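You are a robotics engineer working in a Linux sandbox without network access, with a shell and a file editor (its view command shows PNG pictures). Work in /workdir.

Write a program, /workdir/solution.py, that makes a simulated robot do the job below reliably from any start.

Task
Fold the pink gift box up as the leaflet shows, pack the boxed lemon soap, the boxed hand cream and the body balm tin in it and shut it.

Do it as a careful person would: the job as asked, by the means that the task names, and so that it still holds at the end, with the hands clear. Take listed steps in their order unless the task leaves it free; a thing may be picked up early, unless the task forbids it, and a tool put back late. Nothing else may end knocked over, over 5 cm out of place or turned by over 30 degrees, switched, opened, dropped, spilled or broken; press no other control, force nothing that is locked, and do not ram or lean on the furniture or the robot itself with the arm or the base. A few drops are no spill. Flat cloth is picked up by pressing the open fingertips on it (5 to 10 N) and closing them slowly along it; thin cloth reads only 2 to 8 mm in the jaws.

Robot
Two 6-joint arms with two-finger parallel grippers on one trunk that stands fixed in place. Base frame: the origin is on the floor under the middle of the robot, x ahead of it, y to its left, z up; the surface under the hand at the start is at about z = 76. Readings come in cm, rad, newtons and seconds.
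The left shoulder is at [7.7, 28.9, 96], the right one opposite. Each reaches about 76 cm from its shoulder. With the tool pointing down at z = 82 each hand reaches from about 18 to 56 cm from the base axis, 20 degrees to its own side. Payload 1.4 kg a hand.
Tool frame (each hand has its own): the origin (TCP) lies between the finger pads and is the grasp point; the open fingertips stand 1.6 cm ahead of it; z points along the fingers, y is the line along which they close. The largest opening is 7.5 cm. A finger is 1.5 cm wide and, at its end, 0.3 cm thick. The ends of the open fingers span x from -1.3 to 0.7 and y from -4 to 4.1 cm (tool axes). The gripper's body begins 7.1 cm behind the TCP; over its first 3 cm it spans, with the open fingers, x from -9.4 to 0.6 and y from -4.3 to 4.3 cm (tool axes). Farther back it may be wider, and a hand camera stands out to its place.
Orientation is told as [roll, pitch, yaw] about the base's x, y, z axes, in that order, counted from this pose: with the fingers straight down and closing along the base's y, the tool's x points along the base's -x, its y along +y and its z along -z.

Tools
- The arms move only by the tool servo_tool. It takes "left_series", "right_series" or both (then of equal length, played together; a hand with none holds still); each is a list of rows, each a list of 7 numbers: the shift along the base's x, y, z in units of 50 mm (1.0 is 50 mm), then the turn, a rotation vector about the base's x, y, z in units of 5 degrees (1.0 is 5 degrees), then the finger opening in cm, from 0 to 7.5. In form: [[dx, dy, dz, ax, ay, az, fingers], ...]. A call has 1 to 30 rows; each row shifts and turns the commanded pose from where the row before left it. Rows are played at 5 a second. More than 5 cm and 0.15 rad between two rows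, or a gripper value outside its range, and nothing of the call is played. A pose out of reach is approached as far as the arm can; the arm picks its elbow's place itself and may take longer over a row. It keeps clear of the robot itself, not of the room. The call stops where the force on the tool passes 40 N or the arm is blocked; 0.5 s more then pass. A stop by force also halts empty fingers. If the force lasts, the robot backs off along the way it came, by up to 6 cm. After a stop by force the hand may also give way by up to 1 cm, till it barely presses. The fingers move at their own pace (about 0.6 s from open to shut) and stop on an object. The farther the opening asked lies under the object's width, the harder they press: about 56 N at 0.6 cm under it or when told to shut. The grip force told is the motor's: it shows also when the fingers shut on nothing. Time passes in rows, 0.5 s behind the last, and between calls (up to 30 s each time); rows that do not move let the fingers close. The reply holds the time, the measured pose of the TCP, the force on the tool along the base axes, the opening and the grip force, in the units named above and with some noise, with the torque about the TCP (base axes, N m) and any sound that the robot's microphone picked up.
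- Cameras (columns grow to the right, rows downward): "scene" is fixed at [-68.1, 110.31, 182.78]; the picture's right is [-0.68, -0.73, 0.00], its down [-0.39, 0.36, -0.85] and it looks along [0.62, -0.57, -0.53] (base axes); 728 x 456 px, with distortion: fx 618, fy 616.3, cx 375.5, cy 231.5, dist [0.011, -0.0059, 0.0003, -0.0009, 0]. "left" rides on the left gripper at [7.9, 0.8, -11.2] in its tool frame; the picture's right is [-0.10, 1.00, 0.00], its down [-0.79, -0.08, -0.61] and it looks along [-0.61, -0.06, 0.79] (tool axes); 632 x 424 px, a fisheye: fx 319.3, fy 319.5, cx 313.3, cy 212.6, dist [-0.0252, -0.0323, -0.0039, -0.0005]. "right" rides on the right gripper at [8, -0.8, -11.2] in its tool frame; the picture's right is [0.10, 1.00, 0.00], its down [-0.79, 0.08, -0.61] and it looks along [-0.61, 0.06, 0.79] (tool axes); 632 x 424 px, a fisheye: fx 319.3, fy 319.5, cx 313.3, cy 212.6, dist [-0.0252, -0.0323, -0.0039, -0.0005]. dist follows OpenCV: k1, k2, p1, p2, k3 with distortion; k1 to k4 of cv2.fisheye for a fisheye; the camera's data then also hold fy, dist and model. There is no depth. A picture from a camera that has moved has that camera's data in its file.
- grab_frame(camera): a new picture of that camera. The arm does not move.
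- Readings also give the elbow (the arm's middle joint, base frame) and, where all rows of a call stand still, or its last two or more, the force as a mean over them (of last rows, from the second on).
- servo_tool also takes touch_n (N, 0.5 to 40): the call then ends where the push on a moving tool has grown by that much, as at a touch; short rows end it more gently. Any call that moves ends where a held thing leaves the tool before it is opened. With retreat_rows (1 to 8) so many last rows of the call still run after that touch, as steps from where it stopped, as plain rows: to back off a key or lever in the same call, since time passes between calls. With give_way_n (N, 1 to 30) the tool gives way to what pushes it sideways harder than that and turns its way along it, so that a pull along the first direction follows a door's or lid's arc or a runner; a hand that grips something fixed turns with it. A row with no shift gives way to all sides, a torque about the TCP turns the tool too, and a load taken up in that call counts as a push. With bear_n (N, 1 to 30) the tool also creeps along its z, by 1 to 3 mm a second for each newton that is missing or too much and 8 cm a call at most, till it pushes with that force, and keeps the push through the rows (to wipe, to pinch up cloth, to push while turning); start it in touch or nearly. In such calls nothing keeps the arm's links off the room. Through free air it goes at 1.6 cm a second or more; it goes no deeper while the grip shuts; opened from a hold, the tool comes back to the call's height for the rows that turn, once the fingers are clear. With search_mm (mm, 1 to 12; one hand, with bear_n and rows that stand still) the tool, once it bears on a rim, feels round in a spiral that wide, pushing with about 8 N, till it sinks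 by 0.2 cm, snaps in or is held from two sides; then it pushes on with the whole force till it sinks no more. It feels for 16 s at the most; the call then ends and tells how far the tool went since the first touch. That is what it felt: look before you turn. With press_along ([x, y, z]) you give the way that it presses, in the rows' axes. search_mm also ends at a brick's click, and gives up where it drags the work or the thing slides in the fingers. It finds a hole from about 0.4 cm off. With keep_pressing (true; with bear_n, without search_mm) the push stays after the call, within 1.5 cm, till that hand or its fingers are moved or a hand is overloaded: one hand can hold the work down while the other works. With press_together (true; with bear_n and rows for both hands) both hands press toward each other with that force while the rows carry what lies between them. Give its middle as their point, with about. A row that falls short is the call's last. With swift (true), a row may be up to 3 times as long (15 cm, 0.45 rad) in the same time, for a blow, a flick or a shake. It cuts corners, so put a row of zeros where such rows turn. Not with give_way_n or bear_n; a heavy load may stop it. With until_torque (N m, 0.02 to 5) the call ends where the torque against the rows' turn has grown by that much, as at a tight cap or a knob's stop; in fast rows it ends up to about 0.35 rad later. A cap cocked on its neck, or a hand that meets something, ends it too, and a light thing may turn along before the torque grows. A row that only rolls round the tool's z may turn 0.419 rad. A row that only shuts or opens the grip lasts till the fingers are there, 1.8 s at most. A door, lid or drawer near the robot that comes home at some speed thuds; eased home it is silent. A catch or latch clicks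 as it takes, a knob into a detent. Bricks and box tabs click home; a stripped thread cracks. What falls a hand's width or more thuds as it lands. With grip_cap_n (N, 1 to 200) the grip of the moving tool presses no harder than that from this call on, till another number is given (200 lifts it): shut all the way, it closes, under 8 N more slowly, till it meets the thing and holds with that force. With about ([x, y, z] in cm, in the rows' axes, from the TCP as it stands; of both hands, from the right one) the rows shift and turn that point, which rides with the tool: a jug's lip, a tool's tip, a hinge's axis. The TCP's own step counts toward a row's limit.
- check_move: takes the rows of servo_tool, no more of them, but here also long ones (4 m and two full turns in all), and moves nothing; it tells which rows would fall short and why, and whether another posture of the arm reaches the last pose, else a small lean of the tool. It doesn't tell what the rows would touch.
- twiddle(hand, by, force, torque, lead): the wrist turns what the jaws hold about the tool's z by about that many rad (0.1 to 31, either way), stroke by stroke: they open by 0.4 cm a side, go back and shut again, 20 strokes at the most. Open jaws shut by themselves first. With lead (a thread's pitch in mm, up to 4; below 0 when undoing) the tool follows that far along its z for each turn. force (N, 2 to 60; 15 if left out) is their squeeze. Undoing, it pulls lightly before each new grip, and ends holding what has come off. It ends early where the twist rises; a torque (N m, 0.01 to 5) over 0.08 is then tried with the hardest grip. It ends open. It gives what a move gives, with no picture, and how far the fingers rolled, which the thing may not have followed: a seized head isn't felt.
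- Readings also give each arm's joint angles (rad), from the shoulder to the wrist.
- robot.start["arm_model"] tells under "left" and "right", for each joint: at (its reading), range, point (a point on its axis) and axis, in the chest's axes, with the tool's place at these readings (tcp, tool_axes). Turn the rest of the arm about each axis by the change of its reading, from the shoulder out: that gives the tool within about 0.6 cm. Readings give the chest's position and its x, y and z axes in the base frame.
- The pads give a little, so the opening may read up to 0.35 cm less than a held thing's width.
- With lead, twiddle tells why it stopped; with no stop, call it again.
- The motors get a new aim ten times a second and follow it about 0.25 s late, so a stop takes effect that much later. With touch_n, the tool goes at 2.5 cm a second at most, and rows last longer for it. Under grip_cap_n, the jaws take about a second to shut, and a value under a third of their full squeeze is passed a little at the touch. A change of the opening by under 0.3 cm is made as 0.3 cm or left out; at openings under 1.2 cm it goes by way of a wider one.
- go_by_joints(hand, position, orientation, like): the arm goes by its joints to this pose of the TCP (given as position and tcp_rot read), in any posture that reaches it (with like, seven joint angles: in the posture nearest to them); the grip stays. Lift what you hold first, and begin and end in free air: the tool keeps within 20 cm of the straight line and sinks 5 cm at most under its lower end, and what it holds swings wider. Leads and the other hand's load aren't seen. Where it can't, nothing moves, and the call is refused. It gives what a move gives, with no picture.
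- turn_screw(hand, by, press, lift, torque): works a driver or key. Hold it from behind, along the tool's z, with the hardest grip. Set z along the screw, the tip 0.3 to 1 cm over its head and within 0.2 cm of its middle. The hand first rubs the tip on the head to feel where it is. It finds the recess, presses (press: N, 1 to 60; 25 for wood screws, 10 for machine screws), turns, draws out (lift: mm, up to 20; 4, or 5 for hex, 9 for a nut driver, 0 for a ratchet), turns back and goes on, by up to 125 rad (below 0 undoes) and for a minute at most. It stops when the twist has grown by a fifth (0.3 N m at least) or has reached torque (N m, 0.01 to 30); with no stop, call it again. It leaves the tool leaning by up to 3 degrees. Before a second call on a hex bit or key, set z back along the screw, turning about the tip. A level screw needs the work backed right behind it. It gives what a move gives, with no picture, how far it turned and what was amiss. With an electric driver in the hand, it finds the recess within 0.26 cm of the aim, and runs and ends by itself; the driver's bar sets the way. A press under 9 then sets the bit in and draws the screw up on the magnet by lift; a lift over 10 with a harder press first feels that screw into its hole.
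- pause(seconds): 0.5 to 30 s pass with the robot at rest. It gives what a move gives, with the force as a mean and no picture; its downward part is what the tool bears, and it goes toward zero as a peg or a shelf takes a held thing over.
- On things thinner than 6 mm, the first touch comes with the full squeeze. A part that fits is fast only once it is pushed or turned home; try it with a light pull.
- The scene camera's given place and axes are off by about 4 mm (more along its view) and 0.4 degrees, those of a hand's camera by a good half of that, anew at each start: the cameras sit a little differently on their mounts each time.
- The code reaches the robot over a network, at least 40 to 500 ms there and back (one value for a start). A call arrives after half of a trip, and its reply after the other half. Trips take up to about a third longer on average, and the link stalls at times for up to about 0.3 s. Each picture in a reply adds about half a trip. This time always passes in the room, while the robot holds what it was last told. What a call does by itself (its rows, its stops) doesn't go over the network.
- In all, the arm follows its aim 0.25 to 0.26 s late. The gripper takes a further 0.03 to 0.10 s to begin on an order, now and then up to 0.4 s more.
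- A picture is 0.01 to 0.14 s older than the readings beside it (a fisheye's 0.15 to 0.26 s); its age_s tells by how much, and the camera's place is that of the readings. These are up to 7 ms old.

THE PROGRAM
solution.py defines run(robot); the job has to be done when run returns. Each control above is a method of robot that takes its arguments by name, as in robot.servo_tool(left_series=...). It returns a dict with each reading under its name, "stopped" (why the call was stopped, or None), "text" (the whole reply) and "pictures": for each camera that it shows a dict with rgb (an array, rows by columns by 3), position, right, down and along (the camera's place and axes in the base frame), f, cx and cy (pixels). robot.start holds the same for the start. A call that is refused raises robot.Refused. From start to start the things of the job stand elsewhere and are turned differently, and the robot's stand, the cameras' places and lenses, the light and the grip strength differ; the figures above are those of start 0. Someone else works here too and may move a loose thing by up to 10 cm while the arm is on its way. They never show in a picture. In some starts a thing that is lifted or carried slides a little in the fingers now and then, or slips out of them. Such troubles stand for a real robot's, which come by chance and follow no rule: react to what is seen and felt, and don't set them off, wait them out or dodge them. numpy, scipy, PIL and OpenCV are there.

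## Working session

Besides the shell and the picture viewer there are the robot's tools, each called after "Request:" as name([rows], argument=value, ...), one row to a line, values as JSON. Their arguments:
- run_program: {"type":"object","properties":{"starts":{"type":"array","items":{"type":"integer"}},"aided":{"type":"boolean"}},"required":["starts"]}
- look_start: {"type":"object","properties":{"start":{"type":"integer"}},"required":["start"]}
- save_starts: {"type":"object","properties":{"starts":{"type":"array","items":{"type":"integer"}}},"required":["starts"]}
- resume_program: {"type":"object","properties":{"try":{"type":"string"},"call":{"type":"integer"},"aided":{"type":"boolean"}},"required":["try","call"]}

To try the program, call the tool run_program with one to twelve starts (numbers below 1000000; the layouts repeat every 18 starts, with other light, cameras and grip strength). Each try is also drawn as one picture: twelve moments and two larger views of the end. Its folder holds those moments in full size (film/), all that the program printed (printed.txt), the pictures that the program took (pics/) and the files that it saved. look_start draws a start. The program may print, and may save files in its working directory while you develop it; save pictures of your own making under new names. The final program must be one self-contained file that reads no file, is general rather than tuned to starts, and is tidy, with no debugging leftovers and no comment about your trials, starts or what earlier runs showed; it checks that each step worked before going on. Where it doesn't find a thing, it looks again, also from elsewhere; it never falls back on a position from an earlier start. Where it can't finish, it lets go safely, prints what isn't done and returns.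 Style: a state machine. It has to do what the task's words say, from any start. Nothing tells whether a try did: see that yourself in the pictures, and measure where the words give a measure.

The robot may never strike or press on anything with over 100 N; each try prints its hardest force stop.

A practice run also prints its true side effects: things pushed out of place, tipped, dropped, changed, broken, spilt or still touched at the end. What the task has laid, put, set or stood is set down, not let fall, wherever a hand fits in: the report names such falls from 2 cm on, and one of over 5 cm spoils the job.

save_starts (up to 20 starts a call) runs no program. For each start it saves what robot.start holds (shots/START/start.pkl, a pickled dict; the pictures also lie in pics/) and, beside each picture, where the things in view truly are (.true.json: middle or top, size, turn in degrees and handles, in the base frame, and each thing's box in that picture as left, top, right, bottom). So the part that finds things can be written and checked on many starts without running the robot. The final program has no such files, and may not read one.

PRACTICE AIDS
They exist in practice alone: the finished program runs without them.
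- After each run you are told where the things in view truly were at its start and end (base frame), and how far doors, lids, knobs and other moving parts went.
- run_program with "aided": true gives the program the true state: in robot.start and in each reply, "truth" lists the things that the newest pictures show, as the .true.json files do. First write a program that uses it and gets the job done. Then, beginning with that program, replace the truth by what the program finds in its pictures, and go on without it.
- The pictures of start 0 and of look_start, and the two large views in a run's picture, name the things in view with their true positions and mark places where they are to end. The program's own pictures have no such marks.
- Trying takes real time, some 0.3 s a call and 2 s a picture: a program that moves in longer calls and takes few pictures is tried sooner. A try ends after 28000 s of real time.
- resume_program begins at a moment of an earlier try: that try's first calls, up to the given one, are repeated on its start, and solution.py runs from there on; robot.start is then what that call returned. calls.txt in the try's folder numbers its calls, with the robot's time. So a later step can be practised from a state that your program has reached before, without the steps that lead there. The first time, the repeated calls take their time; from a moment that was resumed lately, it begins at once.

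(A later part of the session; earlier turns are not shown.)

```bash
cd /workdir/dev; cat lib0.py lib1.py
```

```text
import numpy as np, cv2, pickle, time
from scipy.spatial.transform import Rotation as Rot
from scipy.optimize import least_squares
np.set_printoptions(precision=2,suppress=True,linewidth=200)
R_DOWN=np.diag([-1.,1,-1])
HANDS=('left','right')
SIDE={'left':1.,'right':-1.}
LIM=np.array([[-2.583,3.019],[-1.536,2.059],[0.035,3.054],[-1.536,1.536],[0.035,3.107],[-2.059,2.059]])
rad=np.radians; deg=np.degrees
def unit(v):
    v=np.asarray(v,float); return v/np.linalg.norm(v)
def rv(v):
    return cv2.Rodrigues(np.asarray(v,float))[0]
def logr(R): return Rot.from_matrix(R).as_rotvec()
def rx(a): c,s=np.cos(a),np.sin(a); return np.array([[1,0,0],[0,c,-s],[0,s,c]])
def ry(a): c,s=np.cos(a),np.sin(a); return np.array([[c,0,s],[0,1,0],[-s,0,c]])
def rz(a): c,s=np.cos(a),np.sin(a); return np.array([[c,-s,0],[s,c,0],[0,0,1]])
def wrap(a): return (a+np.pi)%(2*np.pi)-np.pi
L1,L2,A2=26.4,np.hypot(24.5,6.),np.arctan2(6.,24.5)
def fk(h,q,full=False):
    s=SIDE[h]
    Ra=rz(-s*q[0]); b=np.array([6.,30*s,96.])
    p1=b+Ra@[2.,0,0]; Rb=Ra@ry(q[1]); p2=p1+Rb@[0,0,L1]
    Rc=Rb@ry(q[2]-np.pi/2); p3=p2+Rc@[24.5,0,6.]
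    Rd=Rc@ry(q[3]-np.pi/2); p4=p3+Rd@[0,0,-7.4]
    Re=Rd@rx(s*(q[4]-np.pi/2)); Rf=Re@rz(s*q[5])
    p=p4+Rf@[-4.4,0,-16.63]
    if full: return p,Rf@R_DOWN,np.array([b,p1,p2,p3,p4,p4]),np.array([[0,0,-s],Ra[:,1],Ra[:,1],Ra[:,1],s*Rd[:,0],s*Re[:,2]])
    return p,Rf@R_DOWN
def ik(h,p,R):
    """joint angles and the margin (rad) to the nearest limit; negative when out of reach"""
    s=SIDE[h]; W=p-16.63*R[:,2]-4.4*R[:,0]
    az=np.arctan2(W[1]-30*s,W[0]-6.); Ra=rz(az); z=Ra.T@R[:,2]
    t5=np.arcsin(np.clip(z[1],-1,1)); phi=np.arctan2(-z[0],-z[2])
    r=np.hypot(W[0]-6.,W[1]-30*s)-2+7.4*np.sin(phi); hgt=W[2]-96+7.4*np.cos(phi)
    d=np.hypot(r,hgt); c=(d*d-L1*L1-L2*L2)/(2*L1*L2); bend=np.arccos(np.clip(c,-1,1))
    q2=np.arctan2(r,hgt)-np.arctan2(L2*np.sin(bend),L1+L2*np.cos(bend)); q3=bend+A2
    q4=wrap(phi+np.pi-q2-q3)
    M=(Ra@ry(phi)@rx(t5)).T@R@R_DOWN
    q=np.array([-s*az,q2,q3,q4,np.pi/2+s*t5,s*np.arctan2(M[1,0],M[0,0])])
    m=min((q-LIM[:,0]).min(),(LIM[:,1]-q).min(),(L1+L2-d)*0.1)
    return q,m
def read_pose(r,h):
    return np.array(r[h+'_position'],float), Rot.from_euler('xyz',r[h+'_tcp_rot']).as_matrix()@R_DOWN
def read_q(r,h): return np.array(r[h+'_joint angles'])[[0,1,3,4,5,6]]
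def project(cam,P,pos=None,Rc=None):
    if Rc is None: Rc=np.array([cam['right'],cam['down'],cam['along']]).T; pos=np.array(cam['position'])
    X=(np.asarray(P,float)-pos)@Rc; k=cam['dist']
    if cam['model']=='fisheye':
        r=np.maximum(np.hypot(X[...,0],X[...,1]),1e-9); t=np.arctan2(r,X[...,2]); t2=np.minimum(t,1.25)**2
        g=t*(1+t2*(k[0]+t2*(k[1]+t2*(k[2]+t2*k[3]))))/r; x,y=X[...,0]*g,X[...,1]*g
    else:
        a,b=X[...,0]/X[...,2],X[...,1]/X[...,2]; r2=np.minimum(a*a+b*b,2.); g=1+r2*(k[0]+r2*(k[1]+r2*k[4]))
        x=a*g+2*k[2]*a*b+k[3]*(r2+2*a*a); y=b*g+k[2]*(r2+2*b*b)+2*k[3]*a*b
    return np.stack([cam['cx']+cam['f']*x,cam['cy']+cam['fy']*y],-1)
class Bot:
    def __init__(s,robot):
        s.robot=robot; s.r=robot.start; s.log=[]; s.n=0; s.trace=[]
        s.cmd={h:read_pose(s.r,h) for h in HANDS}; s.g={h:round(s.r[h+'_grip_width'],1) for h in HANDS}
    def play(s,paths,**kw):
        """paths: hand -> list of (p,R,g) poses, one a row"""
        n=max(len(v) for v in paths.values()); fine={h:[] for h in paths}; at={h:s.cmd[h] for h in paths}
        for k in range(n):
            to={h:v[min(k,len(v)-1)] for h,v in paths.items()}; m=max(len(s.line(h,*to[h],4.8,0.145,at[h])) for h in paths)
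            for h in paths: fine[h]+=s.line(h,*to[h],4.8,0.145,at[h],m); at[h]=to[h][:2]
        paths=fine; n=max(len(v) for v in paths.values())
        for i in range(0,n,30):
            args={}
            for h,path in paths.items():
                rows=[]
                for k in range(i,min(n,i+30)):
                    p,R,g=path[min(k,len(path)-1)]; p0,R0=s.cmd[h]
                    rows.append([*map(float,(p-p0)/5),*map(float,deg(logr(R@R0.T))/5),float(g)]); s.cmd[h]=(p,R); s.g[h]=g
                args[h+'_series']=rows
            s.r=s.robot.servo_tool(**args,**kw)
            for l in s.r['text'].split('\n'):
                if not l.startswith(('left_','right_','time','chest','left joints','right joints','stops so far','stopped in')): print('TEXT',l)
            for h in paths: s.trace.append((h,ik(h,*s.cmd[h])[0],read_q(s.r,h),ik(h,*read_pose(s.r,h))[0],s.r[h+'_contact_force'],s.r[h+'_moment']))
            if 'out of reach' in s.r['text'] or s.r['stopped']:
                print('STOP',s.r['stopped']); s.n+=1
                if s.n>0: s.save(); raise SystemExit
                for h in paths: s.cmd[h]=read_pose(s.r,h); getattr(s,'dq',{})[h]=np.zeros(6)
                break
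        return s.r
    def line(s,h,p,R=None,g=None,v=3.,w=0.12,start=None,n=1):
        p0,R0=start or s.cmd[h]; p=np.asarray(p,float); R=R0 if R is None else R; g=s.g[h] if g is None else g
        a=logr(R@R0.T); n=max(n,int(np.ceil(max(np.linalg.norm(p-p0)/v,np.linalg.norm(a)/w))))
        return [(p0+(p-p0)*k/n,rv(a*k/n)@R0,g) for k in range(1,n+1)]
    def move(s,h,p,R=None,g=None,v=3.,w=0.12,**kw):
        return s.play({h:s.line(h,p,R,g,v,w)},**kw)
    def snap(s,c,tag=''):
        r=s.robot.grab_frame(camera=c); pic=r['pictures'][c]
        s.log.append(dict(tag=tag,name=c,pic=pic,r={k:v for k,v in s.r.items() if k not in('pictures','text','arm_model')},truth=r.get('truth'),cmd=dict(s.cmd))); return pic
    def save(s): pickle.dump(s.log,open('log.pkl','wb')); pickle.dump(s.trace,open('trace.pkl','wb'))
from scipy.ndimage import map_coordinates
TABLE=76.0; TH=0.27
def mirror(half):
    half=np.array(half,float); return np.vstack([half,half[::-1]*[-1,1]])
HALF=[(3.2,-19.38),(3.3,-19.68),(6.6,-19.68),(6.7,-19.38),(8.63,-19.38),(8.9,-14.45),(9.5,-14.28),(13.1,-14.28),(14.12,-12.2),(14.12,-8.35),(14.29,-8.3),(14.29,8.3),(14.12,8.35),(14.09,12.2),(13.1,14.27),(9.5,14.27),(8.9,14.4),(10.33,15.15),(11.85,16.87),(13,19.2),(13,27.78),(8.7,29.43),(8.7,30.03),(8.24,30.03),(7.03,34.3)]
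OUTLINE=mirror(HALF)
def samples(poly,step=0.5):
    P=[];N=[]
    for i in range(len(poly)):
        a,b=poly[i],poly[(i+1)%len(poly)]; L=np.linalg.norm(b-a)
        if L<1.2: continue
        n=max(1,int((L-0.6)/step)); t=(0.3+(L-0.6)*(np.arange(n)+0.5)/n)/L; d=(b-a)/L
        P+=list(a+t[:,None]*(b-a)); N+=[[d[1],-d[0]]]*n
    return np.c_[P,np.full(len(P),TH)],np.c_[N,np.zeros(len(P))]
OUT_P,OUT_N=samples(OUTLINE)
def chan(rgb):
    f=rgb.astype(np.float32); c=f[...,0]-f[...,1]; s=f.sum(2)+10
    return c,(c/s>0.055)&((f[...,2]-f[...,1])/s>-0.045)&(s>130),s/3
def cam_pose(pic): return np.array(pic['position']),np.array([pic['right'],pic['down'],pic['along']]).T
def fit_flat(pic,pos,Rc,rng=(30,20,12,8,5,3,3)):
    """camera pose in the box frame"""
    c,pink,v=chan(pic['rgb']); H,W=c.shape; pk=pink.astype(np.float32); Pw,Nw=OUT_P,OUT_N
    for r in rng:
        uv=project(pic,Pw,pos,Rc); t=project(pic,Pw+0.05*np.cross([0,0,1],Nw),pos,Rc)-uv; n=np.c_[t[:,1],-t[:,0]]; n/=np.linalg.norm(n,axis=1)[:,None]
        n*=np.sign(((project(pic,Pw+0.05*Nw,pos,Rc)-uv)*n).sum(1))[:,None]
        k=np.arange(-r-4,r+4.01,0.5); S=uv[:,None]+k[None,:,None]*n[:,None]
        g=lambda m:map_coordinates(m,[S[...,1],S[...,0]],order=1,cval=0)
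        C=g(c);K=g(pk);V=g(v); obs=[];idx=[]
        for i in range(len(Pw)):
            if not(4<uv[i,0]<W-4 and 4<uv[i,1]<H-4): continue
            j=np.nonzero((K[i,8:-9]>=0.5)&(K[i,9:-8]<0.5))[0]+8
            j=[a for a in j if K[i,a-8:a].mean()>0.7 and K[i,a+2:a+9].mean()<0.2 and V[i,a+8]>0.75*V[i,a-6]]
            if not j: continue
            a=min(j,key=lambda a:abs(k[a])); hi,lo=C[i,a-7:a-4].mean(),C[i,a+5:a+8].mean()
            if hi-lo<10: continue
            obs.append(uv[i]+(k[a-4]-0.25+0.5*np.clip((C[i,a-4:a+5]-lo)/(hi-lo),0,1).sum())*n[i]); idx.append(i)
        if len(idx)<30: return None
        obs=np.array(obs); nn=n[idx]; Pi=Pw[idx]
        f=lambda x:((project(pic,Pi,pos+x[:3],rv(x[3:])@Rc)-obs)*nn).sum(1)
        s=least_squares(lambda x:np.r_[f(x),x[:3]*0.3,x[3:]*3],np.zeros(6),loss='cauchy',f_scale=max(0.7,r/4))
        pos=pos+s.x[:3]; Rc=rv(s.x[3:])@Rc
    res=f(s.x)
    return pos,Rc,np.median(np.abs(res)),len(res),np.linalg.inv(s.jac.T@s.jac)
def grav(h,q):
    p,R,P,Z=fk(h,q,True)
    com=np.array([(P[1]+P[2])/2,(P[2]+P[3])/2,(P[3]+P[4])/2,P[4]+3*R[:,2],P[4]+8*R[:,2]+R[:,0]]); m=np.array([1.4,1.0,0.45,0.4,0.65])*0.0981
    g=np.zeros(6)
    for i in range(1,6):
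        d=m[i-1:]@(com[i-1:]-P[i]); g[i]=-d[1]*Z[i,0]+d[0]*Z[i,1]
    return g
CAL_MEAN=np.r_[np.zeros(6),rad([0,0.05,0.08,0.5,0.5,0.5]),np.zeros(6)]
CAL_SD=np.r_[rad([2,2,2,3,3,3]),rad([1e-3,0.05,0.1,0.4,0.4,0.3]),0.2,0.2,0.25,rad([.25,.25,.25])]
def finger_edges(w):
    P=[];T=[];N=[]
    for sg in (1,-1):
        for a,b,n,t in [((.667,.27,1.53),(.854,.66,-1.5),(0,1,0),np.linspace(.1,1,10)),((-.544,0,1.53),(-2.78,0,-1.5),(-1,0,0),np.linspace(.08,1,10)),((.667,0,1.53),(.667,.27,1.53),(0,0,1),np.array([.35,.5,.65])),((.667,0,1.53),(-.544,0,1.53),(0,0,1),np.array([.3,.5,.7]))]:
            a=np.array(a);b=np.array(b); m=np.array([1,sg,1]); P+=list((a+t[:,None]*(b-a)+[0,w/2,0])*m); T+=[unit(b-a)*m]*len(t); N+=[np.array(n)*m]*len(t)
    return np.array(P),np.array(T),np.array(N)
MOUNT_SD=np.r_[.22,.2,.25,rad([.22,.22,.22])]
def fit_mount(pics,t0,R0,w=7.5):
    P,T,N=finger_edges(w); x=np.zeros(6); gray=[p['rgb'].astype(np.float32).mean(2) for p in pics]; pic=pics[0]
    for r in (20,14,9,6,4,4):
        t,R=t0+x[:3],rv(x[3:])@R0; uv=project(pic,P,t,R); d=project(pic,P+0.05*T,t,R)-uv; n=np.c_[d[:,1],-d[:,0]]; n/=np.linalg.norm(n,axis=1)[:,None]
        n*=np.sign(((project(pic,P+0.05*N,t,R)-uv)*n).sum(1))[:,None]
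        k=np.arange(-r,r+.01,0.25); S=uv[:,None]+k[None,:,None]*n[:,None]; V=np.mean([map_coordinates(g,[S[...,1],S[...,0]],order=1) for g in gray],0)
        G=np.maximum(V[:,4:]-V[:,:-4],0); kk=k[2:-2]; j=G.argmax(1); wt=G**2*(np.abs(kk[None]-kk[j][:,None])<1.6); obs=uv+((wt*kk).sum(1)/(wt.sum(1)+1e-6))[:,None]*n
        s=least_squares(lambda x:np.r_[((project(pic,P,t0+x[:3],rv(x[3:])@R0)-obs)*n).sum(1)/0.3,x/MOUNT_SD],x,loss='soft_l1',x_scale=MOUNT_SD); x=s.x
    return x,np.linalg.inv(s.jac.T@s.jac),np.median(np.abs(s.fun))*0.3
class Cal:
    def __init__(s,st):
        s.x={h:CAL_MEAN.copy() for h in HANDS}; s.mount={}; s.seen={}
        for h in HANDS:
            p,R=read_pose(st,h); pos,Rc=cam_pose(st['pictures'][h]); U,_,V=np.linalg.svd(R.T@Rc); s.mount[h]=(R.T@(pos-p),U@V)
    def q_of(s,h,pic):
        pos,Rc=cam_pose(pic); U,_,V=np.linalg.svd(Rc); R=U@V@s.mount[h][1].T; return ik(h,pos-R@s.mount[h][0],R)[0]
    def true(s,h,q,x=None,g=None):
        x=s.x[h] if x is None else x; return fk(h,q+x[:6]+x[6:12]*(grav(h,q) if g is None else g))
    def cam(s,h,q,x=None,g=None):
        x=s.x[h] if x is None else x; p,R=s.true(h,q,x,g); return p+R@(s.mount[h][0]+x[12:15]),R@rv(x[15:18])@s.mount[h][1]
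    def to_read(s,h,p,R):
        q,m=ik(h,p,R); x=s.x[h]; q=q-x[:6]-x[6:12]*grav(h,q); return fk(h,q)
    def solve(s,obs,box):
        G=[grav(o[0],o[1]) for o in obs]; Wt=[np.linalg.inv(np.linalg.cholesky(o[4]*1.0+np.diag(np.r_[[0.1]*3,[rad(0.25)]*3]**2))) for o in obs]
        def f(z):
            X={'left':z[:18],'right':z[18:36]}; Rb=rz(z[38]); c=np.r_[z[36:38],TABLE]; r=[((X[h]-CAL_MEAN)/CAL_SD)[:12] for h in HANDS]+[s.seen[h][1]@(X[h][12:]-s.seen[h][0]) for h in HANDS]
            for (h,q,pos,Rc,_),g,w in zip(obs,G,Wt):
                p,R=s.cam(h,q,X[h],g); r.append(w@np.r_[Rb.T@(p-c)-pos,cv2.Rodrigues(Rb.T@R@Rc.T)[0].ravel()])
            return np.concatenate(r)
        z=least_squares(f,np.r_[s.x['left'],s.x['right'],box],x_scale=np.r_[CAL_SD,CAL_SD,1,1,.02],loss='soft_l1',f_scale=2.,max_nfev=15)
        s.x={'left':z.x[:18],'right':z.x[18:36]}; print('cal rms',z.fun[36:].std(),z.x[36:38],deg(z.x[38]))
        for h in HANDS: print(h,deg(s.x[h][:12]),s.x[h][12:15],deg(s.x[h][15:]))
        return z.x[36:]
def tool(yaw,lean=(0,0)):
    """fingers down turned by yaw (deg), then tipped so that they point toward the base's x, y by lean (deg)"""
    return rv(rad([lean[1],-lean[0],0]))@rz(rad(yaw))@R_DOWN
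TIP=np.array([0,0,1.66])
class Dev(Bot):
    def setup(s):
        s.cal=Cal(s.robot.start); b=[t for t in s.robot.start['truth'] if t['name']=='pink gift box'][0]; s.box=np.r_[b['centre'][:2],rad(b['yaw'])]
        obs=[]; c=s.box[:2]
        for h in HANDS:
            o='right' if h=='left' else 'left'; sd=SIDE[h]; pics=[]
            s.fly(o,[28,SIDE[o]*22,96],R_DOWN)
            for x,y,z,yaw,lean in [(33,6,92,0,(8,0)),(33,4,84,-70,(0,-10)),(40,6,86,-20,(30,0)),(31,6,82,30,(-5,-25)),(35,10,88,-100,(10,-35)),(32,8,81,-45,(-10,5)),(26,8,86,-100,(0,-5))]:
                s.fly(h,[x,c[1]-4+sd*(y+2),z],tool(sd*yaw,(lean[0],sd*lean[1]))); pic=s.snap(h,'cal'); pics.append(pic)
                if len(pics)==1:
                    p,R=read_pose(s.r,h); pos,Rc=cam_pose(pic); U,_,V=np.linalg.svd(R.T@Rc); s.cal.mount[h]=(R.T@(pos-p),U@V)
                q=s.cal.q_of(h,pic); p,R=s.cal.cam(h,q); Rb=rz(s.box[2]); F=fit_flat(pic,Rb.T@(p-np.r_[c,TABLE]),Rb.T@R)
                if F and F[2]<0.6: obs.append((h,q,F[0],F[1],F[4]))
                else: print('bad fit',h,F and F[2:4])
            x,C,e=fit_mount(pics,*s.cal.mount[h]); s.cal.seen[h]=(x,np.linalg.inv(np.linalg.cholesky(C))); s.cal.x[h][12:]=x; print('mount',x[:3],deg(x[3:]),e)
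        s.fly(h,[28,sd*22,96],R_DOWN)
        s.box=s.cal.solve(obs,s.box)
    def flight(s,h,p,R,g=None,v=4.,w=0.14):
        """free move: straight where that stays in reach, else by the joints"""
        p=np.asarray(p,float); g=s.g[h] if g is None else g
        end=s.cal.to_read(h,p-R@TIP,R); q1,m=ik(h,*end)
        if m<0.01: print('REACH',h,p,deg(q1),m); raise RuntimeError('reach')
        path=s.line(h,*end,g,v,w); q0,m0=ik(h,*s.cmd[h])
        Q=[ik(h,a,b) for a,b,_ in path]
        if min(m for _,m in Q)>min(0.02,m0-1e-3) and np.abs(np.diff([q0]+[q for q,_ in Q],axis=0)).max()<0.35: return path
        for n in range(len(path),200):
            path=[(*fk(h,q0+(q1-q0)*k/n),g) for k in range(n+1)]
            if all(np.linalg.norm(a[0]-b[0])<=v and np.linalg.norm(logr(a[1]@b[1].T))<=w for a,b in zip(path,path[1:])): return path[1:]
    def fly(s,h,p,R,g=None,**kw): return s.play({h:s.flight(h,p,R,g)},**kw)
    def W(s,p): return np.r_[s.box[:2],TABLE]+rz(s.box[2])@np.asarray(p,float)
    def now(s,h):
        p,R=s.cal.true(h,ik(h,*read_pose(s.r,h))[0]); return p+R@TIP,R
    def nowb(s,h): return rz(s.box[2]).T@(s.now(h)[0]-np.r_[s.box[:2],TABLE])
    def aim(s,h):
        p,R=s.cal.true(h,ik(h,*s.cmd[h])[0]); return p+R@TIP,R
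    def path(s,h,way,v=3.,w=0.12):
        """way: (tip,R,g) true poses"""
        out=[]; a=s.aim(h); g=s.g[h]
        for p,R,g2 in way:
            R=a[1] if R is None else R; g=g if g2 is None else g2
            for pp,RR,_ in s.line(h,p,R,g,v,w,start=a):
                if ik(h,pp-RR@TIP,RR)[1]<0.0: print('REACH',h,pp,ik(h,pp-RR@TIP,RR))
                out.append((*s.cal.to_read(h,pp-RR@TIP,RR),g))
            a=(np.asarray(p,float),R)
        return out
    def go(s,h,p,R=None,g=None,v=3.,w=0.12,**kw): return s.play({h:s.path(h,[(p,R,g)],v,w)},**kw)
    def ang(s,truth=None):
        T=truth or s.r['truth']; b=[t for t in T if t['name']=='pink gift box']
        return ' '.join(f"{''.join(w[0] for w in t['name'][14:].split())}={t['now']:.0f}" for t in T if 'now' in t and abs(t['now'])>=1)+(f" box{b[0]['centre']} {b[0]['yaw']} t{b[0]['tilt']}" if b else '')
    def say(s,h,tag=''): print(tag,h[0],'tip',s.nowb(h),'F',rz(s.box[2]).T@s.r[h+'_contact_force'],'g',s.r[h+'_grip_width'],s.ang())
    def keep(s,name='state'): pickle.dump({k:v for k,v in s.__dict__.items() if k not in('robot','log','r','cal','trace')}|{'calx':s.cal.__dict__},open(name+'.pkl','wb'))
    def restore(s,blob):
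        import base64
        d=pickle.loads(base64.b64decode(blob)); s.cal=Cal.__new__(Cal); s.cal.__dict__.update(d.pop('calx')); s.__dict__.update(d)
```

```bash
cd /workdir/dev; cat lib2.py lib3.py lib4.py lib5.py
```

```text
KQ=np.array([80,80,80,10,10,10.]); Z3=np.zeros(3)
def hand(yaw,lu=0,lv=0):
    """turned by yaw, tipped toward +v by lv, then toward +u by lu (deg)"""
    return ry(-rad(lu))@rx(rad(lv))@rz(rad(yaw))@R_DOWN
class D2(Dev):
    def __init__(s,robot): Dev.__init__(s,robot); s.dq={h:np.zeros(6) for h in HANDS}
    def Rw(s): return rz(s.box[2]-np.pi)
    def P(s,p): return np.r_[s.box[:2],TABLE]+s.Rw()@np.asarray(p,float)
    def now(s,h):
        q=ik(h,*read_pose(s.r,h))[0]; p,R=s.cal.true(h,q,g=grav(h,q)-KQ*(ik(h,*s.cmd[h])[0]-q)); return p+R@TIP,R
    def aim(s,h):
        q=ik(h,*s.cmd[h])[0]-s.dq[h]; p,R=s.cal.true(h,q,g=grav(h,q)-KQ*s.dq[h]); return p+R@TIP,R
    def loc(s,h,off=Z3): p,R=s.now(h); return s.Rw().T@(p+R@off-np.r_[s.box[:2],TABLE])
    def tb(s):
        b=[t for t in s.r['truth'] if t['name']=='pink gift box']
        return np.r_[b[0]['centre'][:2],rad(b[0]['yaw'])] if b else None
    def sync(s):
        t=s.tb()
        if t is not None: s.box=t+[-0.4,0.5,rad(1.0)]
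        else: print('no truth')
    def way(s,h,pts,R,off=Z3,g=None,v=1.5,w=0.1,dq=None,M=Z3):
        """pts: p or (p,F) or (p,F,R) in the work frame; F is what the finger exerts"""
        out=[]; p0,R0=s.aim(h); p0=p0+R0@off; d0=s.dq[h]; g=s.g[h] if g is None else g; x=s.cal.x[h]
        for e in pts:
            e=(e,) if np.ndim(e[0])==0 else e
            p1=s.P(e[0]); F=s.Rw()@(np.asarray(e[1],float) if len(e)>1 else Z3); R1=s.Rw()@(e[2] if len(e)>2 else R)
            _,_,P,Z=fk(h,ik(h,p1-R1@(off+TIP),R1)[0],True); d1=(np.cross(Z,(p1-P)/100)@F+Z@(s.Rw()@M))/KQ if dq is None else dq; a=logr(R1@R0.T)
            n=int(np.ceil(max(np.linalg.norm(p1-p0)/v,np.linalg.norm(a)/w+np.linalg.norm(d1-d0)/0.04,1e-6)))
            g0=g; g1=e[3] if len(e)>3 else g
            for k in range(1,n+1):
                t=k/n; g=g0+(g1-g0)*t; Rk=rv(a*t)@R0; d=d0+(d1-d0)*t; q,m=ik(h,p0+(p1-p0)*t-Rk@(off+TIP),Rk); q=q-x[:6]-x[6:12]*(grav(h,q)-KQ*d)+d
                if m<0 or min((q-LIM[:,0]).min(),(LIM[:,1]-q).min())<0.01: print('REACH',h,e[0],deg(q),m)
                out.append((*fk(h,q),g))
            a,b=fk(h,q),fk(h,q-d); gp=np.linalg.norm(a[0]-b[0]),np.linalg.norm(logr(a[1]@b[1].T))
            if gp[0]>9 or gp[1]>.3: print('REACH gap',h,e[0],np.round(gp,2))
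            p0,R0,d0=p1,R1,d1
        s.dq[h]=d0
        return out
    def tell(s,h,tag,off=Z3):
        d=s.Rw().T@s.now(h)[1][:,2]
        print(tag,h[0],np.round(s.loc(h,off),1),'ln %.0f %.0f'%(deg(np.arctan2(d[0],-d[2])),deg(np.arcsin(d[1]))),'F',np.round(s.Rw().T@s.r[h+'_contact_force']).astype(int),'g %.1f %.0f'%(s.r[h+'_grip_width'],s.r[h+'_gripper_force']),s.ang())
    def do(s,h,pts,R,off=Z3,g=None,v=1.5,tag=None,M=Z3,w=.1,**kw):
        s.play({h:s.way(h,pts,R,np.asarray(off,float),g,v,w,M=M)},**kw)
        if tag is not None: s.tell(h,tag,off)
    def follow(s,h,pts,R,off=Z3,tol=.2,n=3,v=.7,tag=None,g=None):
        off=np.asarray(off,float)
        for i,p in enumerate(list(pts)+[pts[-1]]*n):
            p,Ri=p if len(p)==2 else (p,R)
            if i>=len(pts) and np.linalg.norm(s.loc(h,off)-p)<tol: break
            d=ik(h,*s.cmd[h])[0]-ik(h,*read_pose(s.r,h))[0]; d*=min(1,1/(np.abs(d/rad([5,7,6,13,13,13])).max()+1e-9))
            s.play({h:s.way(h,[p],Ri,off,g,v,dq=d)})
            if tag is not None and tag.endswith('+'): s.tell(h,tag,off)
        if tag is not None and not tag.endswith('+'): s.tell(h,tag+str(i),off)
    def fly(s,h,p,R,g=None,**kw): s.dq[h]=np.zeros(6); return Dev.fly(s,h,p,R,g,**kw)
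    def over(s,h,p,R,off=Z3,g=None): R=s.Rw()@R; s.fly(h,s.P(p)-R@off,R,g)
    def up(s,h,z=12): p=s.loc(h); s.do(h,[[p[0],p[1],z]],s.Rw().T@s.aim(h)[1],v=3)
    def hold(s,h,u,v,R,P=22,z0=8,tag=None):
        if z0: s.over(h,[u,v,z0],R,g=0)
        s.do(h,[[u,v,1.2]]*(z0>0)+[([u,v,.3],[0,0,-P])],R,v=2.5,tag=tag)
    def drag(s,h,x,y,P=6,n=2):
        for i in range(n):
            R=s.Rw().T@s.aim(h)[1]; d=s.Rw().T@np.r_[np.array([x,y])-s.box[:2],0]; p=s.loc(h); f=unit(d)*P*.7-[0,0,P]; p[2]=.3
            if np.linalg.norm(d)<.5: break
            s.do(h,[(p,[0,0,-P]),(p,f),(p+d,f),(p+d,[0,0,-P])],R,v=1); s.sync(); s.tell(h,'drag')
    def ang(s):
        T=s.r['truth']; b=[t for t in T if t['name']=='pink gift box']
        nm=lambda n:''.join({'right':'N','left':'F'}.get(w,w[0]) for w in n[14:].split())
        return ' '.join(sorted(f"{nm(t['name'])}={t['now']:.0f}" for t in T if 'now' in t and abs(t['now'])>=1))+(f" |{b[0]['centre'][0]},{b[0]['centre'][1]},{b[0]['yaw']:.0f},t{b[0]['tilt']:.0f}" if b else '')
UP=np.array([0,0,1.])
def arc(hinge,out,L,a,Fr,Ft,drop=0):
    a=rad(a); er=np.cos(a)*out+np.sin(a)*UP; et=-np.sin(a)*out+np.cos(a)*UP
    return hinge+L*er-drop*UP,Ft*et-Fr*er

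def pinch(B,h,edge,out,yaw,cap=14,P=24,steps=(8,14,20),gap=.7):
    ax=np.cross(out,UP); Rt=lambda t:rv(rad(t)*ax)@hand(yaw); fy=np.sign(Rt(0)[:,1]@out); A=lambda w:np.array([0,-fy*(w/2+.27),0])
    pa=edge+out*(gap-7.77); R=Rt(-2)
    B.over(h,pa+6*UP,R,A(7.5),7.5); B.follow(h,[pa+1.2*UP],R,A(7.5),v=2); B.do(h,[(pa+.27*UP,-6*UP)],R,A(7.5),v=.4,M=-.15*ax)
    pa=B.loc(h,A(7.5)); B.do(h,[(pa,-P*UP)],R,A(7.5),M=-.35*ax)
    B.play({h:[(*B.cmd[h],0.)]*6},grip_cap_n=cap); w=B.r[h+'_grip_width']; B.tell(h,'shut',A(w))
    for t in steps:
        B.do(h,[(B.loc(h,A(w))*[1,1,0]+pa*UP,-P*UP)],Rt(t),A(w),M=.3*ax,w=.03); w=B.r[h+'_grip_width']; B.tell(h,t,A(w))
    B.r=B.robot.pause(seconds=3)
    B.do(h,[pa+.3*UP,pa+6*UP],Rt(t),A(7.5),g=7.5,v=2,tag='off',grip_cap_n=200); B.sync()
def side(B,h,sg,v,a0,th=10):
    R=hand(-90*SIDE[h],-th*sg,-30*SIDE[h]); fy=np.sign(R[0,1]*sg); off=np.array([0.3,3.75*fy,0]); out=np.array([sg,0,0.]); H=np.array([9.15*sg,v,0])
    at=lambda r,z:H+r*out+[0,0,z]
    B.over(h,at(6.,7),R,off,7.5); B.follow(h,[at(6.,.8)],R,off,v=2)
    for a in (25,40,55): B.do(h,[arc(H,out,5.14,a,4,4,1.3)],R,off,v=.7,tag=a)
    B.follow(h,[at(r,3.5) for r in (1,0,-.8)],R,off,tag='f+')
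    B.do(h,[at(2,3.5)],R,off,tag='free'); B.up(h)
def tipat(H,e0,n0,r,a,R):
    a=rad(a); er=np.cos(a)*e0+np.sin(a)*n0; et=-np.sin(a)*e0+np.cos(a)*n0; t=R.T@et
    return H+r*er-(.135+.6*abs(t[0])+.27*abs(t[1]))*et
X=np.array([1.,0,0]); Y=np.array([0,1.,0])
def ear(B,h,su,sv,sig=82,last=165,tag=''):
    c,s_=np.cos(rad(sig)),np.sin(rad(sig)); er=su*c*X+s_*UP; et=-su*s_*X+c*UP; H=np.array([9.15*su,8.35*sv,.13])+2.2*er
    Ra=lambda a:hand(50*sv,np.interp(a,[0,90,160],[25,5,-10] if su<0 else [-10,0,15]),-20*sv)
    if su<0 and sv<0: Ra=lambda a:hand(np.interp(a,[0,90],[-68,-50]),np.interp(a,[0,90,160],[13,3,-10]),np.interp(a,[0,90],[0,15]))
    T=lambda a,r=4.8:(tipat(H,sv*Y,et,r,a,Ra(a)),Ra(a))
    p,R=T(-15); B.over(h,p+6*UP,R,g=0); B.do(h,[p],R,v=2)
    B.follow(h,[T(k) for k in (0,20,45,70,95,120,140,155,last)],R,tag=tag,n=1,v=1)
    B.do(h,[(T(k)[0],Z3,T(k)[1]) for k in np.linspace(last,65,5)],R,tag='free')
    p,R=T(65); B.do(h,[p+7*UP],R,v=2.5)
def grip(B,h,g,n=4,**kw): B.play({h:[(*B.cmd[h],float(g))]*n},**kw)
def wait(B,t): B.r=B.robot.pause(seconds=t)
def turn_ear(B,h,su,sv,last=152,r=4.3,z=3.2):
    H=np.array([9.15*su,8.35*sv,z]); d=lambda e:np.cos(rad(e))*sv*Y-np.sin(rad(e))*su*X
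    Ra=lambda e:hand(-90*su*sv+e*su*sv); T=lambda e:(H+r*d(e),Z3,Ra(e)); e0=0 if su>0 else 32
    p=H+4*d(0)+.8*su*X
    B.over(h,p+6*UP,Ra(e0),g=7.5); B.follow(h,[p],Ra(e0),v=2,tol=.4,n=2)
    B.do(h,[T(e0)],None,g=0,v=.8); grip(B,h,0,2); B.tell(h,'shut')
    B.do(h,[T(e) for e in np.linspace(e0,90,8)[1:]],None)
    B.do(h,[T(e) for e in np.linspace(90,last,7)[1:]],None,tag='end'); wait(B,4)
    B.do(h,[T(e) for e in np.linspace(last,80,7)[1:]],None)
    grip(B,h,3); B.do(h,[T(80)[0]+6*UP],Ra(80),v=2.5,tag='free')
def carry(B,h,su,v,goal):
    R=hand(-90*SIDE[h]); p=np.array([9.15*su,v,3.])
    B.over(h,p+[su,0,6],R,g=7.5); B.follow(h,[p],R,v=2,tol=.4,n=2); grip(B,h,0); B.tell(h,'pinched'); return R,p
def chain(f,b,r=3.6,k=.65):
    """outer face of the inner wall: (inward, up) from the front hinge on the table"""
    d=lambda a:np.array([-np.cos(rad(a)),np.sin(rad(a))])
    return np.array([0,.13])+5.1*d(f)+.7*d(f+min(k*b,45+b/4))+r*d(f+b)-.135*d(f+b+90)
def rollpose(f,b,u,F,w=None,t=50,r=2.8):
    Bp=chain(f,b,r); A=np.array([-.135-2.4*np.cos(rad(f)),2.4])
    if w is None: w=np.linalg.norm(Bp-A); t=deg(np.arctan2(*(Bp-A)[::-1]))
    c=Bp-w/2*np.array([np.cos(rad(t)),np.sin(rad(t))])
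    return (np.array([u,8.65-c[0],c[1]]),np.array([0,-F[0],F[1]]),hand(0,0,-max(t,0)),float(w))
class Count:
    def __init__(s,r,n): s._r=r; s.n=n; s.start=r.start
    def __getattr__(s,k): s.n+=1; return getattr(s._r,k)
def mark(B,name): B.keep(name); print('MARK',name,B.robot.n)
def overfold(B,h,su,a0,P=22):
    sd=SIDE[h]; R=hand(-90*sd,15,-20*sd) if su<0 else hand(-20*sd,0,-15*sd); H=np.array([9.15*su,4*sd,.13]); T=lambda a,r=4:tipat(H,su*X,UP,r,a,R)
    p=T(a0-8,4.2)*[1,1,0]+su*X; B.over(h,p+8*UP,R,g=0); B.do(h,[p+2.5*UP],R)
    B.follow(h,[T(k) for k in np.linspace(a0,135,4)],R,n=0); B.do(h,[(T(146),[-5*su,2*-sd,-P])],R,tag='press',v=.5)
    B.do(h,[T(k) for k in np.linspace(135,75,5)],R,tag='free'); B.up(h,12)
def move_box(B,h,su,v,goal):
    R,p=carry(B,h,su,v,None); B.box=np.array(goal,float); B.follow(h,[p],R,v=1.5,tag='moved'); grip(B,h,4); B.up(h,10); B.sync()
def park(B,h): B.up(h,9.5); B.fly(h,[27,10 if h=='left' else -34,92],hand(0))
def holdb(B,h,v,P=20,u=0): B.hold(h,u,v,hand(-90*SIDE[h],0,-35*SIDE[h]),P,z0=10); B.sync()
def tr(B,name):
    t=[t['now'] for t in B.r['truth'] if t['name']=='pink gift box '+name]; return t[0] if t else 148
def overfold2(B,h,su,a0,target=151,P=21):
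    sd=SIDE[h]; R=hand(-90*sd,15,-20*sd) if su<0 else hand(-20*sd,0,-10*sd); H=np.array([9.15*su,3*sd,.13]); T=lambda a,r=4.4:tipat(H,su*X,UP,r,a,R)
    p=T(a0-10,4.2)*[1,1,0]+su*X; Ru=R if su<0 else hand(-20*sd,14,-10*sd); B.over(h,p+8*UP,Ru,g=0); B.do(h,[p+3.6*UP],R)
    B.follow(h,[T(k) for k in np.linspace(a0,132,4)],R,n=0); F=np.array([9 if su<0 else -6,2*-sd,-P]); B.do(h,[(T(143),F)],R,tag='press',v=.5); o=[]
    for i in range(25):
        d=B.loc(h)-T(0,0)*[1,1,0]-.13*UP; a=deg(np.arctan2(d[2],d[0]*su)); t=tr(B,'right side' if su<0 else 'left side'); o.append(f'{a:.0f}/{t:.0f}/{np.hypot(d[0],d[2]):.1f}')
        if t>=target: break
        B.do(h,[(T(min(t+3,target+2)),F)],R)
    print(*o); B.do(h,[T(k) for k in np.linspace(138,75,5)],R,tag='free'); B.do(h,[T(75)+6*UP],Ru)
def overfold3(B,h,su,a0,P=15):
    sd=SIDE[h]; R=hand(-90*sd,15,-20*sd) if su<0 else hand(-20*sd,0,-10*sd); H=np.array([9.15*su,3*sd,.13]); T=lambda a,r=4.4:tipat(H,su*X,UP,r,a,R)
    p=T(a0-10,4.2)*[1,1,0]+su*X; Ru=R if su<0 else hand(-20*sd,14,-10*sd); B.over(h,p+8*UP,Ru,g=0); B.do(h,[p+3*UP],R)
    B.follow(h,[T(k) for k in np.linspace(a0,132,4)],R,n=0); F=np.array([6 if su<0 else -5,2*-sd,-P]); B.do(h,[(T(143),F)],R,tag='press',v=.5); wait(B,6); B.tell(h,'dwell')
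    B.do(h,[T(k) for k in np.linspace(138,75,5)],R,tag='free'); B.do(h,[T(75)+6*UP],Ru)
def dirv(a): return np.array([0,np.cos(rad(a)),np.sin(rad(a))])
def iwpt(f,b,r,u=0,k=.55): return np.array([u,8.65,.135])+5.1*dirv(f)+.7*dirv(f+min(k*b,45+b/4))+r*dirv(f+b)
def fork(f,b,u,zA=3.6,r=3.,Mb=22,Mf=20):
    A=np.array([u,8.65,.135])+zA*dirv(f)+.2*dirv(f-90); Bp=iwpt(f,b,r,u)+.135*dirv(f+b-90); 
    if Bp[2]<A[2]: A=np.array([u,8.65,.135])+(Bp[2]-.135)*dirv(f)+.2*dirv(f-90); zA=Bp[2]-.135
    d=Bp-A; w=np.linalg.norm(d); t=deg(np.arctan2(d[2],-d[1]))
    Fb=Mb/(r+.4)*dirv(f+b+90); Fa=max(0,Mf-np.cross(Bp-[u,8.65,.135],Fb)[0])/zA*dirv(f+90); c=(A+Bp)/2
    return c,Fa+Fb,hand(0,0,-t),float(w),(np.cross(A-c,Fa)+np.cross(Bp-c,Fb))/100
def track(B,h,c,F,R,w,M=Z3,tag=None,gain=.6,v=.5):
    b=getattr(B,'bias',Z3); B.do(h,[(c+b,F,R,w)],None,M=M,v=v,w=.06); e=c-B.loc(h); B.bias=b+gain*e*[0,1,1]
    if tag is not None: print(tag,'e',np.round(e[1:],1),'t%.0f/%.0f'%(deg(np.arcsin(R[1,2])),deg(np.arcsin((B.Rw().T@B.now(h)[1])[1,2]))),'w%.1f/%.1f'%(w,B.r[h+'_grip_width']),' '.join(x for x in B.ang().split() if 'be=' not in x))
def prefold(B,h,u=-3,w=3.5):
    R=hand(0,0,-35); A=np.array([0,w/2,0])*np.sign(R[1,1]); holdb(B,'right',-2); B.over(h,[u,21,5],R,A,w)
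    B.follow(h,[[u,20.4,.45]],R,A,v=2)
    B.do(h,[([u,19.6,.25],[0,0,-1]),([u,18.6,.25],[0,-3,0])],R,A,v=.5,tag='under')
    E=lambda f,d:(iwpt(f,14,4.93,u)-d*dirv(55),2.2*dirv(f+97)-1.5*dirv(f+7))
    B.do(h,[E(10,1.3),E(22,1.6),E(34,2.1),E(42,2.4)],R,A,v=.7,tag='raised')
    T=lambda f,b,F=Z3:(iwpt(f,b,2.5,u),F,hand(0,0,f+b-90),0.)
    B.do(h,[T(42,14,2*dirv(140))],R,v=.3); grip(B,h,0,2); B.tell(h,'pinched'); M=np.array([.22,0,0])
    B.do(h,[T(55,18),T(66,22)],None,M=M,tag='66'); wait(B,3)
    B.do(h,[T(50,42),T(30,72,-2*UP),T(10,102,-6*UP)],None,M=M,tag='102'); wait(B,4)
    B.do(h,[T(20,82),T(33,58)],None); grip(B,h,5); B.do(h,[iwpt(33,58,7.5,u)],hand(0,0,-10),tag='free')
def approach(B,h,u,f0=30,w=7.5):
    R=hand(0,0,-48); A=np.array([0,w/2,0])*np.sign(R[1,1]); Q=lambda f,r,F=0:(np.array([u,8.65,.135])+r*dirv(f)+.2*dirv(f-90),F*dirv(f+90))
    B.do(h,[([u,17,9],Z3,hand(0,0,-25),w),([u,16.5,4],Z3,hand(0,0,-42),w)],R,A,v=2); B.follow(h,[Q(f0-12,6.2)[0]],R,A,v=1.5,n=1)
    B.do(h,[Q(f0-10,4.4)],R,A,v=.7,tag='in')
    R=hand(0,0,-54); B.do(h,[Q(f0+10,4.2,2.5),Q(55,4,4.5),Q(70,3.8,5.5)],R,A,v=.6,tag='70')
    for f in (80,86,88): B.follow(h,[Q(f,3.6)[0]],R,A,n=0,tag='f%d'%f)
def lidf(b,l):
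    e=rad(b+l); c=np.array([0,-np.cos(e),np.sin(e)]); n=np.array([0,np.sin(e),np.cos(e)])
    return np.array([0,-8.65-5.11*np.cos(rad(b)),.135+5.11*np.sin(rad(b))]),c,n
def wingpose(su,w,b,l,tau=0,r=3.2,s=13.2):
    o,c,n=lidf(b,l); d=su*np.cos(rad(w))*X+np.sin(rad(w))*n; t=rad(tau); z=-(c*np.cos(t)+d*np.sin(t)); x=-(d*np.cos(t)-c*np.sin(t))
    return o+8.7*su*X+s*c+r*d,np.array([x,np.cross(z,x),z]).T
def flappose(b,l,f,u=2,r=2.3,tau=-25):
    o,c,n=lidf(b,l); d=np.cos(rad(f))*c+np.sin(rad(f))*n; z=-d; x=-X; R=np.array([x,np.cross(z,x),z]).T
    return o+16.27*c+r*d+u*X,R@ry(rad(tau))
PW=np.array([-9.15,4,2.8]); EDGE=np.array([0,8.78,0]); RW=hand(-90,0,-27)
def tilted(t,p): return EDGE+rx(-rad(t))@(p-EDGE)
def both(B,A,C,**kw):
    n=max(len(A),len(C)); pick=lambda P:[P[int(np.ceil(k*len(P)/n))-1] for k in range(1,n+1)]
    B.play({'left':pick(A),'right':pick(C)},**kw)
def take_side(B):
    h='left'; B.over(h,PW+6*UP,RW,g=4); B.follow(h,[PW],RW,v=2,tol=.3,n=2); grip(B,h,0); B.tell(h,'side')
def shift(B,goal,t=0,P=12):
    h='left'; p,R=tilted(t,PW),rx(-rad(t))@RW; B.do(h,[p],R); B.box=np.array([goal[0],goal[1],rad(180+goal[2])]); B.do(h,[p],R); B.follow(h,[p],R,v=1.5,n=1,tag='moved')
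    tb=[x for x in B.r['truth'] if x['name']=='pink gift box']
    if tb:
        B.sync(); B.box[:2]-=(B.Rw()@tilted(t,Z3))[:2]
    B.t=t
    if P and not t: B.do(h,[(B.loc(h),-P*UP)],RW)
def raise_lid(B):
    L,h='left','right'; T=lambda t:(tilted(t,PW),Z3,rx(-rad(t))@RW); M=np.array([-.07,0,0])
    def Q(t,b,l,gap,F=0,ln=45):
        o,c,n=lidf(b,l); return tilted(t,o+16*c-gap*n),F*n,hand(-75,15,ln)
    B.fly(h,B.P([0,-38,9]),B.Rw()@hand(-75,15,30),g=0)
    B.do(L,[T(t) for t in (10,20,27)],None,M=M,tag='tilt')
    B.do(h,[Q(27,-3,-2,5)],None,v=2,tag='under')
    both(B,B.way(L,[T(18),T(9),(PW,-12*UP,RW)],None,w=.05),B.way(h,[Q(18,15,8,1.5,1),Q(9,35,12,.5,1),Q(0,52,12,.3,1)],None)); B.tell(h,'half')
    B.do(h,[Q(0,70,10,.3,1,40),Q(0,90,14,.3,1,40)],None,tag='90'); wait(B,4)
    B.do(h,[Q(0,70,10,.3,0,40),Q(0,50,4,3,0,40)],None,tag='free')
    B.do(h,[B.loc(h)+[0,-4,6]],hand(-75,15,30))
def ear_again(B,h,su,sv,e0=80,last=110,r=4.3,z=3.2):
    H=np.array([9.15*su,8.35*sv,z]); d=lambda e:np.cos(rad(e))*sv*Y-np.sin(rad(e))*su*X
    Ra=lambda e:hand(-90*su*sv+e*su*sv); T=lambda e:(H+r*d(e),Z3,Ra(e))
    B.over(h,T(e0)[0]+6*UP,Ra(e0),g=4); B.follow(h,[T(e0)[0]],Ra(e0),v=2,n=1); grip(B,h,0)
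    B.do(h,[T(e) for e in np.linspace(e0,last,7)[1:]],None,tag='end'); wait(B,4)
    B.do(h,[T(e) for e in np.linspace(last,97,5)[1:]],None); grip(B,h,3); B.do(h,[T(97)[0]+6*UP],Ra(97),v=2.5,tag='free')
def wing(B,su,b,l,last=158,b1=None,tau=5):
    h='right'; T=rx(-rad(B.t)); o,c,n=lidf(b,l); b1=b1 or b
    def W(w): p,R=wingpose(su,w,np.interp(w,[0,60],[b,b1]),l,tau,3.7); return tilted(B.t,p),Z3,T@R
    p,_,R=W(0); c=-R[:,2]; B.over(h,p+8*c,R,g=7.5); B.do(h,[p+3*c],R,v=2); B.follow(h,[p],R,v=1,tol=.3,n=2); B.snap(h); grip(B,h,0); B.tell(h,'wing')
    M=T@(su*.18*np.cross(X,n))
    B.do(h,[W(w) for w in np.linspace(0,90,7)[1:]],None,M=M,tag='90')
    B.do(h,[W(w) for w in np.linspace(90,last,6)[1:]],None,M=M,tag='end'); wait(B,4); B.snap(h); B.tell(h,'dwell'); b1=b
    B.do(h,[W(w) for w in np.linspace(last,95,6)[1:]],None,tag='back'); grip(B,h,3); p,_,R=W(95); B.do(h,[p-10*R[:,2]],R,v=2.5,tag='free')
def flap(B,b,l,last=108):
    h='right'; o,c,n=lidf(b,l); W=lambda b,l,f:(lambda p,R:(p,Z3,R))(*flappose(b,l,f))
    p,_,R=W(b,l,0); B.over(h,p-6*R[:,2],R,g=7.5); B.follow(h,[p],R,v=1,tol=.3,n=2); grip(B,h,0); B.tell(h,'flap')
    B.do(h,[W(b+(24-b)*t,l+(5-l)*t,last*t) for t in np.linspace(0,1,9)[1:]],None,M=np.array([-.15,0,0]),tag='end'); wait(B,4)
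    B.do(h,[W(24+(b+3-24)*t,5+(l-5)*t,last+(55-last)*t) for t in np.linspace(0,1,7)[1:]],None,tag='back'); grip(B,h,5)
    p,_,R=W(b+3,l,55); B.do(h,[p-6*R[:,2]],R,tag='free')
def high(B,u=0,v=-24,z=31): B.over('right',[u,v,z],hand(60,0,35))
```

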